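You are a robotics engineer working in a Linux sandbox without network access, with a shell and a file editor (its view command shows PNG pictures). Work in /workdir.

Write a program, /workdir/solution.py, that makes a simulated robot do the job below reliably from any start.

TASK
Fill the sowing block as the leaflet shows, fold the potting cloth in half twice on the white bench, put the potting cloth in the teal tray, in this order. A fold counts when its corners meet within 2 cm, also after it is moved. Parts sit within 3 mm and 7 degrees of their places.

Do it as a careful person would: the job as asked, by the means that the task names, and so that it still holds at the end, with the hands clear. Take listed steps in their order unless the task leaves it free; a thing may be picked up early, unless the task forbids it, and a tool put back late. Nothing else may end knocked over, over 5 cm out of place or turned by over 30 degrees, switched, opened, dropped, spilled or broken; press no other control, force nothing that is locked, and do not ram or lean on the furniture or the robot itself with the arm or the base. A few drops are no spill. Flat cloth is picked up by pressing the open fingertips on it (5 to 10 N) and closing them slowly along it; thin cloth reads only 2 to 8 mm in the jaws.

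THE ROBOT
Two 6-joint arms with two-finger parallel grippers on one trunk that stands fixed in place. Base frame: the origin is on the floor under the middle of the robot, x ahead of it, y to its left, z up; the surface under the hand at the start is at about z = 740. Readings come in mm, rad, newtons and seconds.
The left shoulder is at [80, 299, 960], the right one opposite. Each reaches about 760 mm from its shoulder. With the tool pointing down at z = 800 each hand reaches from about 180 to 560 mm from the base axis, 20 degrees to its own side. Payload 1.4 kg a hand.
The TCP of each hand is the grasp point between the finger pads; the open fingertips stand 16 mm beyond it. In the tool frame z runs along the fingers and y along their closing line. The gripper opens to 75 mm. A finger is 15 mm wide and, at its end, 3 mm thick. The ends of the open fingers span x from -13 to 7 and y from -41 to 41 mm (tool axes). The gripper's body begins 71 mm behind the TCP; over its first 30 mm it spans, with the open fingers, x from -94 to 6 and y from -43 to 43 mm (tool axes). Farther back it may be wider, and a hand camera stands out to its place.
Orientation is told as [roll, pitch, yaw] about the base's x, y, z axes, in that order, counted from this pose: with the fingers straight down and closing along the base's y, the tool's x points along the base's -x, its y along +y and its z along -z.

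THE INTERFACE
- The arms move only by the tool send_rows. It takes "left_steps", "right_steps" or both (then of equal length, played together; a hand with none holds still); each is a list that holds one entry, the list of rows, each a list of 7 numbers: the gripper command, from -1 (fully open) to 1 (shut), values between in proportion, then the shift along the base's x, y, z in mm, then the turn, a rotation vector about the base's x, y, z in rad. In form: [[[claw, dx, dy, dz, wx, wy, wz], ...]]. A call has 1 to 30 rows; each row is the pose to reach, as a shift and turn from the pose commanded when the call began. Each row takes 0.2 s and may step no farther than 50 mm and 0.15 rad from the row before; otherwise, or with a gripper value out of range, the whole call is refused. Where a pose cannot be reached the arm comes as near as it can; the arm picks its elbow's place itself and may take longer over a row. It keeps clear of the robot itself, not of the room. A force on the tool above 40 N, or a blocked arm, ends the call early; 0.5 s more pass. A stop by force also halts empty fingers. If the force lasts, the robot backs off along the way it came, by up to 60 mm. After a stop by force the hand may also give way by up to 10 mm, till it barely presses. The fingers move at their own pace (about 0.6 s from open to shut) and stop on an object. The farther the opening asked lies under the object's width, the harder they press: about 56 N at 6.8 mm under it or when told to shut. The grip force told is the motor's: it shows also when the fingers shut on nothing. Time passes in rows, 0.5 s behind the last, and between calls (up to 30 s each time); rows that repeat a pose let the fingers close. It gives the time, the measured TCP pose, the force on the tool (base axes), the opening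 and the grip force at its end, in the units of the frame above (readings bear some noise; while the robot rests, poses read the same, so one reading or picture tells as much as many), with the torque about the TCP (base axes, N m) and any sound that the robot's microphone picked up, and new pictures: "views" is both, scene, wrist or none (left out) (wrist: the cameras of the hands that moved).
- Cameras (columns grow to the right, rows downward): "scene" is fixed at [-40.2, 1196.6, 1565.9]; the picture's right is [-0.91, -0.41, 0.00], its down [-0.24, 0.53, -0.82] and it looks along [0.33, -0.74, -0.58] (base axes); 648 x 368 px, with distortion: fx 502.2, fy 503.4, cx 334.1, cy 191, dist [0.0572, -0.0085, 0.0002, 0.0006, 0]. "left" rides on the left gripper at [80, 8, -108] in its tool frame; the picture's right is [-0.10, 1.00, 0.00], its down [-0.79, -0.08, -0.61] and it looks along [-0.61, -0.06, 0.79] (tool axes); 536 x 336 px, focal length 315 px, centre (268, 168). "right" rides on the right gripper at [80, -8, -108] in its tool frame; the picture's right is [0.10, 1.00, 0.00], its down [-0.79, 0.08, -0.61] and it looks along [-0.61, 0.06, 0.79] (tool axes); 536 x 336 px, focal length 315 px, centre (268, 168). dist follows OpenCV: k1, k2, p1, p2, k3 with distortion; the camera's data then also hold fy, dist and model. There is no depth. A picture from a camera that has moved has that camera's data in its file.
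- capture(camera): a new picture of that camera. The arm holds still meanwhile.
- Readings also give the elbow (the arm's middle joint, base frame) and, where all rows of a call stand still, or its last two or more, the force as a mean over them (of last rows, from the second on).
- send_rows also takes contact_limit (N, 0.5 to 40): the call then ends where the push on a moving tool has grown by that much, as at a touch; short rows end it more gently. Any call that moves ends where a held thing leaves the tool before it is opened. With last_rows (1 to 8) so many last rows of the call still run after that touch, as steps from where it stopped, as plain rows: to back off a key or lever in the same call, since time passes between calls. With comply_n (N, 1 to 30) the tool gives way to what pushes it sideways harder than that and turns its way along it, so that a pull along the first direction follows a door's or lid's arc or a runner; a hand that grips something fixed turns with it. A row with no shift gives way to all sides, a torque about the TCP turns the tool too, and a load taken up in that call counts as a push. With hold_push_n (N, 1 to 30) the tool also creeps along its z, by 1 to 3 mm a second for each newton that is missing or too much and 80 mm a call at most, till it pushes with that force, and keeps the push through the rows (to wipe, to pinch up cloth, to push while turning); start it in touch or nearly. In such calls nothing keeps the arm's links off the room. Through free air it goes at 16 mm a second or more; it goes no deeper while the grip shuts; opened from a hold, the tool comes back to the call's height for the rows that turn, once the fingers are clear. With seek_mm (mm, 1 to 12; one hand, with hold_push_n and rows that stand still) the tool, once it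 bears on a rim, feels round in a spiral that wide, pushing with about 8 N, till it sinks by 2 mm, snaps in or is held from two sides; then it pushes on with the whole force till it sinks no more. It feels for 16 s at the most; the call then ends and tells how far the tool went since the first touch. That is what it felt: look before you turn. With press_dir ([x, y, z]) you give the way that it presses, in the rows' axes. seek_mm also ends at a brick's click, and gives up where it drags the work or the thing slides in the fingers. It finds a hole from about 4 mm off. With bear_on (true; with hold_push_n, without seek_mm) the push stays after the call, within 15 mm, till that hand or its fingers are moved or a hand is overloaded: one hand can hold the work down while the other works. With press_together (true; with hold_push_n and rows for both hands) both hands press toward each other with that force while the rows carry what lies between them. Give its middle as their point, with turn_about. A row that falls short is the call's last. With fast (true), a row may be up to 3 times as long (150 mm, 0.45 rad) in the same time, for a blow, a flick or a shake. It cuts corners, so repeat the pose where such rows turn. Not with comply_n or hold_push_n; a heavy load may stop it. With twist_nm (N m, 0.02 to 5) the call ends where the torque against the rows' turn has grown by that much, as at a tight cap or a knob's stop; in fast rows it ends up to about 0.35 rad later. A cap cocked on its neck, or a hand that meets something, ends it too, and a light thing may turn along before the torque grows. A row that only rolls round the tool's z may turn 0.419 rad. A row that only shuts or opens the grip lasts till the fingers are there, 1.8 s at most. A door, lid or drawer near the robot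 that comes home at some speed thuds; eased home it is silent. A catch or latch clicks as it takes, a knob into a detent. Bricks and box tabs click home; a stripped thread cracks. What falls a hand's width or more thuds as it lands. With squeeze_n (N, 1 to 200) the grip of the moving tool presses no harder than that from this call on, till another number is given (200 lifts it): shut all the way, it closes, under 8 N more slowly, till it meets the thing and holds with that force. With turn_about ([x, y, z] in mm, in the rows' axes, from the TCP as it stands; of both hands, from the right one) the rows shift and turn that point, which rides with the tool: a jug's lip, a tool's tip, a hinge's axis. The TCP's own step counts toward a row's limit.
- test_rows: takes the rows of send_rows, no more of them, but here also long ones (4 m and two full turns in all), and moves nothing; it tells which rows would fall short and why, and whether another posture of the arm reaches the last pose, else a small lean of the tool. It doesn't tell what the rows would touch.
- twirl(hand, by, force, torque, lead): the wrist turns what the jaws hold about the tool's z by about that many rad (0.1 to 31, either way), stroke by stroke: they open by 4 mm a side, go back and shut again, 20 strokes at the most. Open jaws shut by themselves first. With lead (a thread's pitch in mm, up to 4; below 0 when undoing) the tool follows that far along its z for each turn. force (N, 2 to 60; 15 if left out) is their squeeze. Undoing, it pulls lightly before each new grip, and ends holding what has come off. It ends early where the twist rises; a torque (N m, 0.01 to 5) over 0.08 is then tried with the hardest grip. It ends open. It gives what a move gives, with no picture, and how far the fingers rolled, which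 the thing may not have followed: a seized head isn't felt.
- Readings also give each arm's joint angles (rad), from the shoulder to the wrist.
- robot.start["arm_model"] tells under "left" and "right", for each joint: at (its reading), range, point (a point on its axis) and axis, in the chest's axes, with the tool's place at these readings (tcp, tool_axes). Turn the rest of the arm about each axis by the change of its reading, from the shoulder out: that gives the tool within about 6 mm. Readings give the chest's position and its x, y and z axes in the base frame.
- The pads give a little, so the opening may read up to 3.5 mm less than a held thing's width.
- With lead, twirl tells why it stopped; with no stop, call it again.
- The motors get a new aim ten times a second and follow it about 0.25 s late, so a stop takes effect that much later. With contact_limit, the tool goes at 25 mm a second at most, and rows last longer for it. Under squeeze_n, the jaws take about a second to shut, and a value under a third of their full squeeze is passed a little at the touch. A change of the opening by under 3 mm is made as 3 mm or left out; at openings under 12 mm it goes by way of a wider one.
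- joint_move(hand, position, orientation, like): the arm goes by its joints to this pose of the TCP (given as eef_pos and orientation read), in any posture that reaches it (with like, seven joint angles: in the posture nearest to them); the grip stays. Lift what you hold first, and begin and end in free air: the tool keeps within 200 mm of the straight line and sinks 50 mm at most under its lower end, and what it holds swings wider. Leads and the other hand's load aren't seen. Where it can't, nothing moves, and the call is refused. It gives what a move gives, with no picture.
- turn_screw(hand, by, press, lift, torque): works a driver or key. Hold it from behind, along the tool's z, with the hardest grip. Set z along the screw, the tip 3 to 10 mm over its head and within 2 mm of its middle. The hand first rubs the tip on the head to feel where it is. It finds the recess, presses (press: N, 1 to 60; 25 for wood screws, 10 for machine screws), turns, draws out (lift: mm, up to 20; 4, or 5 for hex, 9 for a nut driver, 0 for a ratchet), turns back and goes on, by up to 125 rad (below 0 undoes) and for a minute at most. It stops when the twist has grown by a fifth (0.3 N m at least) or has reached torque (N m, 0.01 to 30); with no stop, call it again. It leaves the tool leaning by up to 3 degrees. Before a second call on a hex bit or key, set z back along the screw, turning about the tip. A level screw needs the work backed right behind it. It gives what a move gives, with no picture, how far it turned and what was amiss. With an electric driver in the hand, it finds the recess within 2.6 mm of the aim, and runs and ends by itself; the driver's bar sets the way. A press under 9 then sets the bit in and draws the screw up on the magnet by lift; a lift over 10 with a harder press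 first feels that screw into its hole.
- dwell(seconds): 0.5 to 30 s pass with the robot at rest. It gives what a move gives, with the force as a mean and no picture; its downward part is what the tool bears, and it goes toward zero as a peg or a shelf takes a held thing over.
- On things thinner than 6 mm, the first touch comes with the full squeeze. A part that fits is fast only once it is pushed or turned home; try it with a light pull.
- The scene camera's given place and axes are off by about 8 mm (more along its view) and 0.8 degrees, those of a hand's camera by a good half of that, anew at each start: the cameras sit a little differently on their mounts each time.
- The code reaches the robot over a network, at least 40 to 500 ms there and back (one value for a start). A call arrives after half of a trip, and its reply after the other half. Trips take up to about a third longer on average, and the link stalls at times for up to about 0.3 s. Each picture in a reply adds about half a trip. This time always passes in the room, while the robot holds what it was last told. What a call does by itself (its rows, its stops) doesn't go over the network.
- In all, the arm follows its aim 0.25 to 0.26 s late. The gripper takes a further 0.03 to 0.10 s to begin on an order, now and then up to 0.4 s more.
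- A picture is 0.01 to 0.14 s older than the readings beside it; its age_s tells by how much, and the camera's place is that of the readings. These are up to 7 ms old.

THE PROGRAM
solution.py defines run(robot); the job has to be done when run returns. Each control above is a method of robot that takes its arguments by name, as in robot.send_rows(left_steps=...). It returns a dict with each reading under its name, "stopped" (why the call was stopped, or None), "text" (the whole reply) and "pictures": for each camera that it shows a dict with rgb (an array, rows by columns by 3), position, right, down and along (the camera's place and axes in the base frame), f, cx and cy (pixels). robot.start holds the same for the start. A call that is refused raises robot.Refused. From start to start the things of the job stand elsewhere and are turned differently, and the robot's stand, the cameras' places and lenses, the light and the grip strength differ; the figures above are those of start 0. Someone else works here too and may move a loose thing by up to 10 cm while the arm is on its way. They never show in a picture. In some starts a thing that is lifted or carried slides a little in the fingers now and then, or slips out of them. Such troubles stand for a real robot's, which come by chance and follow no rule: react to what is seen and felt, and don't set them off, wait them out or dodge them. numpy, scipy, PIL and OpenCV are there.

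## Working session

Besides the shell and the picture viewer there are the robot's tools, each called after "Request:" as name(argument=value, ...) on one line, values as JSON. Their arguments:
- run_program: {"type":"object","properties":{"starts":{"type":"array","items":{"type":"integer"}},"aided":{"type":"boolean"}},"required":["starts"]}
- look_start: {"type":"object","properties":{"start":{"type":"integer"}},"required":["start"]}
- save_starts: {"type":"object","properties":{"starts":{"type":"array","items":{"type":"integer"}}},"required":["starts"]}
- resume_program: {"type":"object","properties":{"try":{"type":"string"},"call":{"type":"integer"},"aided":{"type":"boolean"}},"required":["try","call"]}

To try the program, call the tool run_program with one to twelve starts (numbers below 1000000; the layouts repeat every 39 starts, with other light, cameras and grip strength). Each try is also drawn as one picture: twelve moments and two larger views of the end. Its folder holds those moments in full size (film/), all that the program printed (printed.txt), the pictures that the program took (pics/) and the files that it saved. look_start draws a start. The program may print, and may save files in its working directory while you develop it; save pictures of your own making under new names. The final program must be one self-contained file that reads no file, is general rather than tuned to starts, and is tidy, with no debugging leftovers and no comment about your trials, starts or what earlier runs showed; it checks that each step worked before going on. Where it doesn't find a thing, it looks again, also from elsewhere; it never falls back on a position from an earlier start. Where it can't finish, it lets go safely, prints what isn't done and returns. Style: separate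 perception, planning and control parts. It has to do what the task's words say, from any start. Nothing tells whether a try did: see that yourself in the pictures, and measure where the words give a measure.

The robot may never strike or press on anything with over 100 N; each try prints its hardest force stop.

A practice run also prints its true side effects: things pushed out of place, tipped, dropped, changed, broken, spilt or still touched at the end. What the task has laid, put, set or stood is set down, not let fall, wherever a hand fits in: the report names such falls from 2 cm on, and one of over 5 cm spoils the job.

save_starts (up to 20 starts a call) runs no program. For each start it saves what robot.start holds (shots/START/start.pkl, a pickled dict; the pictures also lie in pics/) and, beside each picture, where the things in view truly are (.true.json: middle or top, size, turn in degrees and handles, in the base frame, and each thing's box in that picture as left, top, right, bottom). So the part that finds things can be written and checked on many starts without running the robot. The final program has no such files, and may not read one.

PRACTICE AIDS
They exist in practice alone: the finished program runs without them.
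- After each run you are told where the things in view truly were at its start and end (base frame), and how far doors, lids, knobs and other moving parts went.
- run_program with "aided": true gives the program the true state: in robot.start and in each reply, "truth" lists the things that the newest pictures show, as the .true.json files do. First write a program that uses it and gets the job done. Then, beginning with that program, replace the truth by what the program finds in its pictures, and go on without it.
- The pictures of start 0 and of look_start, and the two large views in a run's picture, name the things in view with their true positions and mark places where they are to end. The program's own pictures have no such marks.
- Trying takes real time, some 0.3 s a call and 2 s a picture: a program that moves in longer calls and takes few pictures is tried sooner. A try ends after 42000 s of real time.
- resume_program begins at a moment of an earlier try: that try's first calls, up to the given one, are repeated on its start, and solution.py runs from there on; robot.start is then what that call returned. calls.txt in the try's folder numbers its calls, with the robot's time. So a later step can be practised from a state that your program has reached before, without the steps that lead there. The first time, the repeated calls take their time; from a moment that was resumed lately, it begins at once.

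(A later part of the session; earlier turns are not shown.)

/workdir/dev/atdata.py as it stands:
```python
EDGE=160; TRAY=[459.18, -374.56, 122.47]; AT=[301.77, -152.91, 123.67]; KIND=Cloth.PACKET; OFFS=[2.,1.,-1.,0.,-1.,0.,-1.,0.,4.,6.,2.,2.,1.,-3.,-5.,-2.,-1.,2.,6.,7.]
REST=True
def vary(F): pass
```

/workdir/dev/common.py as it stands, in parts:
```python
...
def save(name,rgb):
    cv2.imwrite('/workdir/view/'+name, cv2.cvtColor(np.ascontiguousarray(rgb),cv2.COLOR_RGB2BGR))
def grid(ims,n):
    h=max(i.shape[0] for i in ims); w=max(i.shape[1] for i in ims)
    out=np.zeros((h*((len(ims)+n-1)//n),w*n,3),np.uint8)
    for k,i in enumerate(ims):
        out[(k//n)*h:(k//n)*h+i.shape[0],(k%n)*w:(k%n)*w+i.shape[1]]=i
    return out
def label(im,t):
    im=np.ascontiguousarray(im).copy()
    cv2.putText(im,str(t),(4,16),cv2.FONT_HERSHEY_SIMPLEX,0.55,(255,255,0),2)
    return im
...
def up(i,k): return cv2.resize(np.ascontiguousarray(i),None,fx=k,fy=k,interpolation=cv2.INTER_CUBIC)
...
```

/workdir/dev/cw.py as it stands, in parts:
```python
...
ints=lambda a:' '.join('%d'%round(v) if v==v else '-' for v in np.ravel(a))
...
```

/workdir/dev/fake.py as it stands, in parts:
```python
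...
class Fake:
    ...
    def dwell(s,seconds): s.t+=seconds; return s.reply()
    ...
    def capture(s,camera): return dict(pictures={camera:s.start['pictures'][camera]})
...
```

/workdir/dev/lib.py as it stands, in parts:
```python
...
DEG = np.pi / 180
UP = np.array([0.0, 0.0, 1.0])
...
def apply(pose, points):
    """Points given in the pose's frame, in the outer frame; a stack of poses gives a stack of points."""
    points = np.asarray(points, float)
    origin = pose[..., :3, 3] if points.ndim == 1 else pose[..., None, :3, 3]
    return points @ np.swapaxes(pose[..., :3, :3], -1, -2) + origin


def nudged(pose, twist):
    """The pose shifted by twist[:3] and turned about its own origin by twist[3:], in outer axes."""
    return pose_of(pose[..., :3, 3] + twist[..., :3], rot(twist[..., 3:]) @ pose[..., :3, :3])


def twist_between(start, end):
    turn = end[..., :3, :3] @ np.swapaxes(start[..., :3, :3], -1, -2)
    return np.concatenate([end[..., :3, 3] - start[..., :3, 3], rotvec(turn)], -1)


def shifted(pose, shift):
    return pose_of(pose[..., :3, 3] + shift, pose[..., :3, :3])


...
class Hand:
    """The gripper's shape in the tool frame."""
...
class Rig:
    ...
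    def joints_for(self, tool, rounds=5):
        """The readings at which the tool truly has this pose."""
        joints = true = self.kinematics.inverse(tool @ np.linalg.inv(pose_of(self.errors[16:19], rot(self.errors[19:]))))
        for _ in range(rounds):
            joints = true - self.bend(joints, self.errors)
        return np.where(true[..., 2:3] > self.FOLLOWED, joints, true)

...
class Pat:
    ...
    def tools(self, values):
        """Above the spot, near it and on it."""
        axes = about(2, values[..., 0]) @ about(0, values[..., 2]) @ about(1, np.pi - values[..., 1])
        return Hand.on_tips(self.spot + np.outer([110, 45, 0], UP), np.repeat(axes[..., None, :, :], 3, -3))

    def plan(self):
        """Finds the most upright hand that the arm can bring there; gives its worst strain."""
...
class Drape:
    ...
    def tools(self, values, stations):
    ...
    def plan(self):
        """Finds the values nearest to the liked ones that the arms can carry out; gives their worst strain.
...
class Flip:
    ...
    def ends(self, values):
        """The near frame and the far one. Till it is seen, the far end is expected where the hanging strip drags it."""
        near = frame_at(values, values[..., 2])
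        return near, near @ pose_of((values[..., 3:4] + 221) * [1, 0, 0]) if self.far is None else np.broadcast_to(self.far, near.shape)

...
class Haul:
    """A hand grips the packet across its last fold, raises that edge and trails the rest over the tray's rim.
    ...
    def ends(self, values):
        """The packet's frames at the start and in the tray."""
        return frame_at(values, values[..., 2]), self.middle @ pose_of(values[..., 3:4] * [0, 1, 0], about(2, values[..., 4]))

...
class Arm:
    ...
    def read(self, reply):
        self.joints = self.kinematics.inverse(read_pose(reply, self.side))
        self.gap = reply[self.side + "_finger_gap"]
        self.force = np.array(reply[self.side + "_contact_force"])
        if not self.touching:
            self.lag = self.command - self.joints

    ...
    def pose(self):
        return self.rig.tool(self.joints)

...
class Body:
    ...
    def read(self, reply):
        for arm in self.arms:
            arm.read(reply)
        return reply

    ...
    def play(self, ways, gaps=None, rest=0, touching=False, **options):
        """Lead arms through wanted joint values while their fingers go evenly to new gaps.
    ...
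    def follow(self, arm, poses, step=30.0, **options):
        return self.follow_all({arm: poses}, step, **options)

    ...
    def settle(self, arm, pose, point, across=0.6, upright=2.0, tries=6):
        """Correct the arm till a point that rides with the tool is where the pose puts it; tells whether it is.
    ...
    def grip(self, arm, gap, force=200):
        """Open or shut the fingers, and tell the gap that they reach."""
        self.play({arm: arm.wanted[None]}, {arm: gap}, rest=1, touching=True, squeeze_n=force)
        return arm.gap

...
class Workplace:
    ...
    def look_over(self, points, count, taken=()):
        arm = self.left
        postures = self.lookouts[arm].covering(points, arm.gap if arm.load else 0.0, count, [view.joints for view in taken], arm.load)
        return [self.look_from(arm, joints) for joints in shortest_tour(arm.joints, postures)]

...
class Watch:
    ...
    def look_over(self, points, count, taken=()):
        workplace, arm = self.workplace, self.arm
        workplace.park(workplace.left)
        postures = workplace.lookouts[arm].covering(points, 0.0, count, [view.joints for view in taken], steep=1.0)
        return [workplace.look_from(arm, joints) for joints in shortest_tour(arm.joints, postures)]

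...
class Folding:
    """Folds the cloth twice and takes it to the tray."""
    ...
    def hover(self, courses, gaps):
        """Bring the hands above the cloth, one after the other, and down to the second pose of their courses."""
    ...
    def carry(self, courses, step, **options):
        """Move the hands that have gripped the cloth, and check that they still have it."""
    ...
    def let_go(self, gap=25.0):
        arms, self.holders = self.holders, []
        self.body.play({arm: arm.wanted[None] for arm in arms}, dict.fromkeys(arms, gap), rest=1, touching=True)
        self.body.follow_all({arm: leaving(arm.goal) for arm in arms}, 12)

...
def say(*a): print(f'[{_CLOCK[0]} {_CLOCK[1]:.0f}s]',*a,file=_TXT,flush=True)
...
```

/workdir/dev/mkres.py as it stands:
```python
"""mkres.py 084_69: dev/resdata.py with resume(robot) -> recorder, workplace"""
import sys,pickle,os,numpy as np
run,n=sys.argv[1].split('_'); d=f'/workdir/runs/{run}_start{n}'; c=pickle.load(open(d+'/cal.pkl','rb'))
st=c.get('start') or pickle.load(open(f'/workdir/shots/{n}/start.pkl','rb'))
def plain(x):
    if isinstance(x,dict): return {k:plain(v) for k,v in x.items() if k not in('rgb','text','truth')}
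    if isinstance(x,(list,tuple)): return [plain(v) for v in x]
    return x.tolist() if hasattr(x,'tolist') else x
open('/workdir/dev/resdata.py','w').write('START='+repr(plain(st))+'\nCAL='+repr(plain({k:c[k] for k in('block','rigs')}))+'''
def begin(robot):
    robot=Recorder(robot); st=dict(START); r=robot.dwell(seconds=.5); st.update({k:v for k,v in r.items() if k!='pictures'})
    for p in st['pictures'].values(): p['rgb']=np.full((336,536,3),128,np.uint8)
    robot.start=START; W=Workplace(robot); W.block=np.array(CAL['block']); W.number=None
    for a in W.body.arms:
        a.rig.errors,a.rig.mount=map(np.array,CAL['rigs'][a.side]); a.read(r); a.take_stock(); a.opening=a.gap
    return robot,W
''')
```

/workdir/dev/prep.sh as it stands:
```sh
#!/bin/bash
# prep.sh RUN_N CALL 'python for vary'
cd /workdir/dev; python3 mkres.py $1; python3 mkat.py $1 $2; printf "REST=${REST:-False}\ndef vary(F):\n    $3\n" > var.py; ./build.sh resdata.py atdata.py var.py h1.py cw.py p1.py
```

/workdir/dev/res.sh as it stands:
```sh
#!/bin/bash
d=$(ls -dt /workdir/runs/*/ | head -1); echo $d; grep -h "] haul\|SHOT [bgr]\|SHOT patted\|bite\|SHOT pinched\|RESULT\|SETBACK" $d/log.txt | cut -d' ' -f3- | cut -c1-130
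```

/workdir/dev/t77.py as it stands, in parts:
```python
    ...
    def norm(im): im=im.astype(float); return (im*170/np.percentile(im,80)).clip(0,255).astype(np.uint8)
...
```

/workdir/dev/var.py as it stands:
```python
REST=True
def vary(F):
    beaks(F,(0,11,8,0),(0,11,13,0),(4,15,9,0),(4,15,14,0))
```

```bash
cd /workdir/dev; python3 - <<'E'
from common import *; import glob
ims=[]
for r in('145_start338','146_start429'):
    for f in sorted(glob.glob(f'/workdir/runs/{r}/pics/*_right.png'))[1:5 if '338' in r else 3]:
        ims.append(label(up(cv2.imread(f)[40:240,150:420,::-1],2),r[-3:]+' '+f.split('/')[-1][:3]))
save('a.png',grid(ims,3))
E
```

```text
(no output)
```

View /workdir/view/a.png

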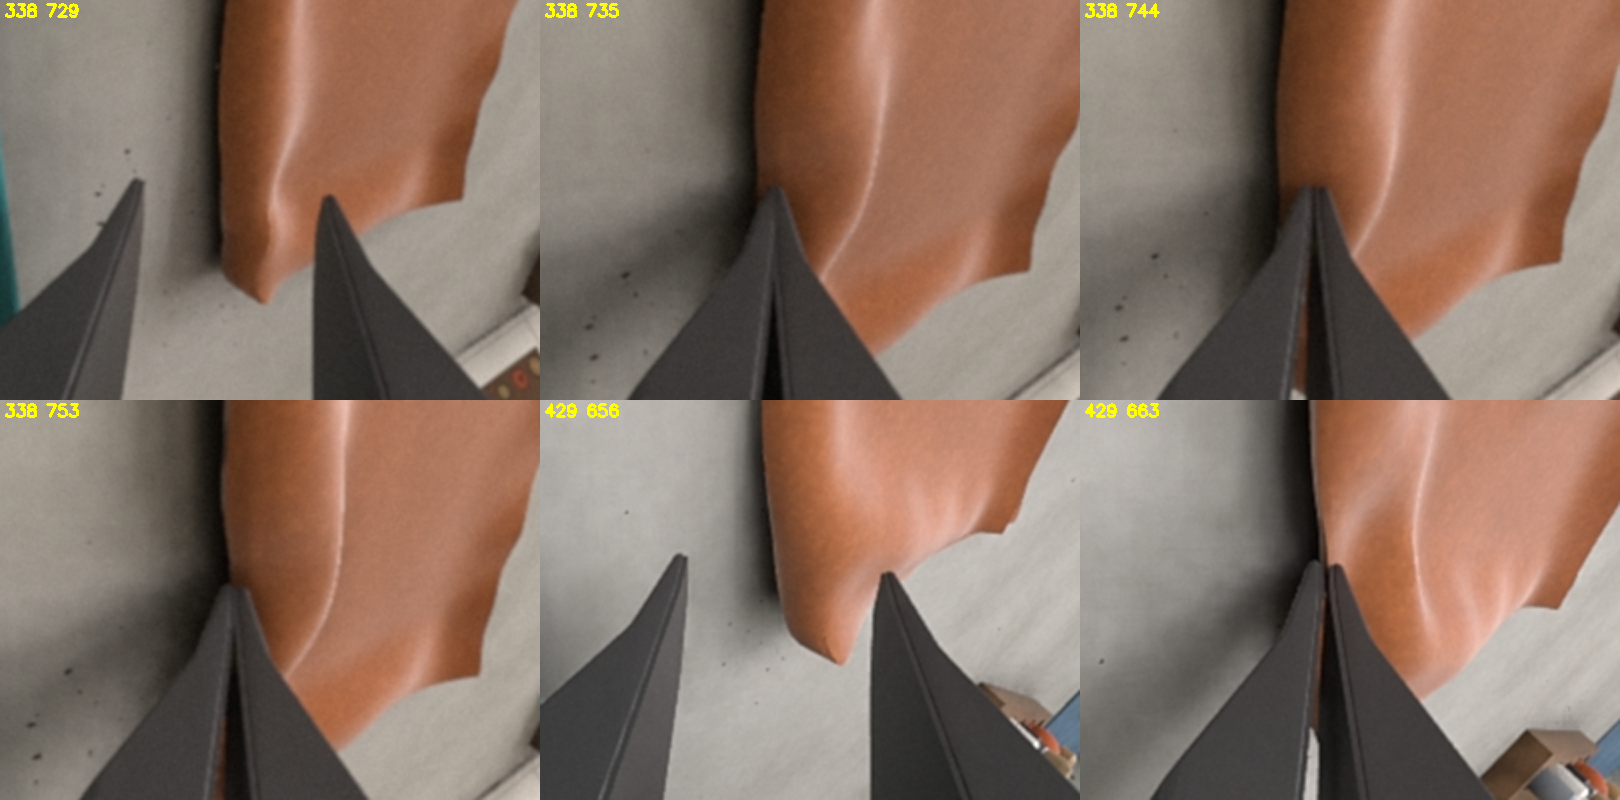

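```bash
cd /workdir/dev; cat >> h1.py <<'E'
def scoops(F,*tries,gap=50,lean=40):
    """tries: (x under, x lifted, z lifted, x shut, z shut)"""
    Haul.LEAN=lean*DEG; Haul.GAP=gap; Haul.STATIONS[:3,3]=gap
    def tell(tag):
        F.body.read(F.robot.dwell(seconds=.5)); F.robot.capture(camera='right'); t=F.robot.T['potting cloth']; C=np.array(t['own_corners'])
        D=apply(np.linalg.inv(F.cloth.frame),C); say('RESULT',tag,'g',F.arms[1].gap,'c1',ints(D[1,:2]),'|',' | '.join(ints((D[k]-D[1])) for k in(0,3,2)),'top',int(t['top_z']-740))
    def put_away(self):
        for t in tries:
            haul=Haul(self.watch.site,self.rigs[1],self.cloth); haul.stations[haul.SHUT,1:3]=t[3:]
            st=haul.plan(); arm,tools=self.workplace.right,haul.tools(haul.values); B=self.body
            def at(x,z):
                haul.stations[haul.ON,1:3]=x,z; return haul.tools(haul.values)[haul.ON]
            tip=lambda:ints(min(apply(np.linalg.inv(self.cloth.frame@haul.fold)@arm.pose,[[0,arm.gap/2,16],[0,-arm.gap/2,16]]).tolist()))
            if np.linalg.norm(arm.pose[:3,3]-tools[1,:3,3])>30: self.hover({arm:tools[:haul.ON]},[haul.GAP]); tell(f'before {st:.1f} {ints(haul.values[5:]/DEG)}')
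            on,shut=at(-14,-1),tools[haul.SHUT]
            B.follow(arm,[shifted(on,5*UP)],10,rest=1); B.settle(arm,shifted(on,5*UP),Hand.TIP*UP,1.5,2); B.follow(arm,[on,at(t[0],-1)],4,rest=1,touching=True); u=tip()
            on=at(*t[1:3]); B.follow(arm,[on],4,rest=1,touching=True); l=tip()
            closing=nudged(on,np.outer(np.linspace(.1,1,10),twist_between(on,shut)))
            B.play({arm:arm.rig.joints_for(closing)},{arm:0.},rest=4,touching=True,squeeze_n=5); g=arm.gap; e=tip()
            B.grip(arm,0.); tell(f'{t} tips {u}, {l}, {e} soft {g}')
            if arm.gap<1:
                B.grip(arm,haul.GAP); B.follow(arm,tools[1:2],10); continue
            self.holders=[arm]; self.carry({arm:tools[haul.RAISED:haul.OVER]},12); self.carry({arm:tools[haul.OVER:]},12); self.let_go(haul.OPENING)
            self.cloth.frame=haul.ends(haul.values)[1]; self.watch.look_over(self.cloth.points,1); tell('end'); return
    Folding.put_away=put_away
E
REST=True ./prep.sh 120_338 669 'scoops(F,(7,8,14,9,16),(10,11,20,11,20),(13,14,26,14,26))'
```

```text
(no output)
```

Request:
resume_program(try="120_start338", call=669, aided=true)

```text
start 338: the program ran to its end; ended at 1129 s after 34 calls; force stops 0; side effects: none; picture: runs/147_start338/film.png
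truly, at the start (base frame, mm): sowing block middle [670.0, 392.0, 754.0], turned -77.0 degrees; red seed tube middle [422.0, 353.0, 769.0], turned 99.0 degrees; yellow seed tube middle [535.0, 335.0, 769.0], turned -48.0 degrees; blue seed tube middle [477.0, 586.0, 769.0], turned 129.0 degrees; green seed tube middle [358.0, 495.0, 769.0], turned -179.0 degrees; purple seed tube middle [336.0, 143.0, 769.0], turned -19.0 degrees; soil tamper middle [442.0, 436.0, 775.0], turned -124.0 degrees; dust blower middle [525.0, 467.0, 782.0], turned -64.0 degrees; leaf brush middle [401.0, 277.0, 781.0], turned 61.0 degrees; dropper bottle middle [413.0, 550.0, 780.0], turned 178.0 degrees; seedling dibber middle [473.0, 296.0, 784.0], turned -129.0 degrees; potting cloth middle [560.0, 10.0, 741.0], its own corners [[373.0, 165.0, 742.0], [396.0, -158.0, 741.0], [739.0, -139.0, 741.0], [715.0, 184.0, 741.0]], 100% lying open; white bench top [648.0, 50.0, 740.0], turned -90.0 degrees; teal tray top [475.0, -295.0, 744.0], turned -91.0 degrees; teal tray middle [475.0, -295.0, 752.0], turned -91.0 degrees
truly, at the end (base frame, mm): sowing block middle [670.0, 392.0, 754.0], turned -77.0 degrees; red seed tube middle [678.0, 498.0, 779.0], turned 99.0 degrees; yellow seed tube middle [689.0, 448.0, 779.0], turned -9.0 degrees; blue seed tube middle [698.0, 398.0, 779.0], turned 123.0 degrees; green seed tube middle [711.0, 349.0, 779.0], turned 153.0 degrees; purple seed tube middle [722.0, 298.0, 779.0], turned 30.0 degrees; soil tamper middle [619.0, 485.0, 785.0], turned -115.0 degrees; dust blower middle [630.0, 435.0, 792.0], turned -70.0 degrees; leaf brush middle [640.0, 385.0, 791.0], turned 83.0 degrees; dropper bottle middle [652.0, 336.0, 790.0], turned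 146.0 degrees; seedling dibber middle [663.0, 286.0, 794.0], turned -130.0 degrees; potting cloth middle [477.0, -299.0, 749.0], its own corners [[403.0, -224.0, 760.0], [400.0, -217.0, 745.0], [400.0, -214.0, 747.0], [412.0, -219.0, 757.0]], 27% lying open; white bench top [648.0, 50.0, 740.0], turned -90.0 degrees; teal tray top [475.0, -295.0, 744.0], turned -91.0 degrees; teal tray middle [475.0, -295.0, 752.0], turned -91.0 degrees
```

```bash
cd /workdir/dev; sed -i 's/cut -c1-130/cut -c1-170/' res.sh; ./res.sh; REST=True ./prep.sh 141_429 593 'scoops(F,(7,8,14,9,16),(10,11,20,11,20),(13,14,26,14,26))'
```

```text
/workdir/runs/147_start338/
RESULT before 1.1 5 5 38 21 g 50.1 c1 80 80 | -4 -2 12 | 1 -9 12 | 1 2 2 top 28
RESULT (7, 8, 14, 9, 16) tips 5 -4 5, 7 -1 15, 9 1 16 soft 0.0 g 0.0 c1 80 80 | -4 -2 12 | 1 -9 12 | 1 2 2 top 27
RESULT (10, 11, 20, 11, 20) tips 3 -3 6, 11 0 19, 6 0 16 soft 13.7 g 9.8 c1 79 79 | -5 -3 13 | 0 -9 12 | 0 2 2 top 36
RESULT end g 0.0 c1 80 74 | -7 -3 15 | -2 -12 12 | 3 0 2 top 28
```

Request:
resume_program(try="141_start429", call=593, aided=true)

```text
start 429: the program ran to its end; ended at 1148 s after 23 calls; force stops 0; side effects: none; picture: runs/148_start429/film.png
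truly, at the start (base frame, mm): sowing block middle [530.0, 283.0, 754.0], turned -99.0 degrees; red seed tube middle [191.0, 462.0, 769.0], turned -167.0 degrees; yellow seed tube middle [397.0, 317.0, 769.0], turned -154.0 degrees; blue seed tube middle [355.0, 449.0, 769.0], turned -170.0 degrees; green seed tube middle [283.0, 448.0, 769.0], turned 57.0 degrees; purple seed tube middle [215.0, 168.0, 769.0], turned -139.0 degrees; soil tamper middle [362.0, 390.0, 775.0], turned -76.0 degrees; dust blower middle [307.0, 318.0, 782.0], turned -17.0 degrees; leaf brush middle [243.0, 263.0, 781.0], turned 118.0 degrees; dropper bottle middle [183.0, 348.0, 780.0], turned -24.0 degrees; seedling dibber middle [330.0, 560.0, 784.0], turned -169.0 degrees; potting cloth middle [420.0, -24.0, 741.0], its own corners [[226.0, 123.0, 742.0], [262.0, -198.0, 741.0], [603.0, -166.0, 741.0], [563.0, 148.0, 756.0]], 100% lying open; white bench top [498.0, 0.0, 740.0], turned -90.0 degrees; sowing leaflet middle [726.0, 281.0, 873.0], turned -92.0 degrees
truly, at the end (base frame, mm): sowing block middle [530.0, 283.0, 754.0], turned -99.0 degrees; red seed tube middle [576.0, 379.0, 779.0], turned -99.0 degrees; yellow seed tube middle [569.0, 330.0, 779.0], turned -104.0 degrees; blue seed tube middle [561.0, 278.0, 779.0], turned 131.0 degrees; soil tamper middle [515.0, 389.0, 785.0], turned -72.0 degrees; dust blower middle [509.0, 338.0, 792.0], turned -26.0 degrees; leaf brush middle [501.0, 289.0, 791.0], turned -101.0 degrees; potting cloth middle [455.0, -378.0, 749.0], its own corners [[346.0, -370.0, 760.0], [348.0, -363.0, 745.0], [344.0, -359.0, 747.0], [350.0, -360.0, 760.0]], 28% lying open; white bench top [498.0, 0.0, 740.0], turned -90.0 degrees; teal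 tray top [461.0, -373.0, 744.0], turned -58.0 degrees; teal tray middle [461.0, -373.0, 752.0], turned -58.0 degrees
```

```bash
cd /workdir/dev; ./res.sh
```

```text
/workdir/runs/148_start429/
RESULT before 0.7 22 22 40 16 g 49.8 c1 78 78 | -5 6 15 | 0 -2 15 | 2 2 2 top 39
RESULT (7, 8, 14, 9, 16) tips 4 -2 4, 7 0 18, 8 -2 20 soft 2.2 g 2.2 c1 77 77 | -7 2 15 | -1 -3 15 | 2 2 2 top 42
RESULT end g 0.0 c1 70 87 | -5 5 15 | 1 -3 15 | 6 1 2 top 43
```

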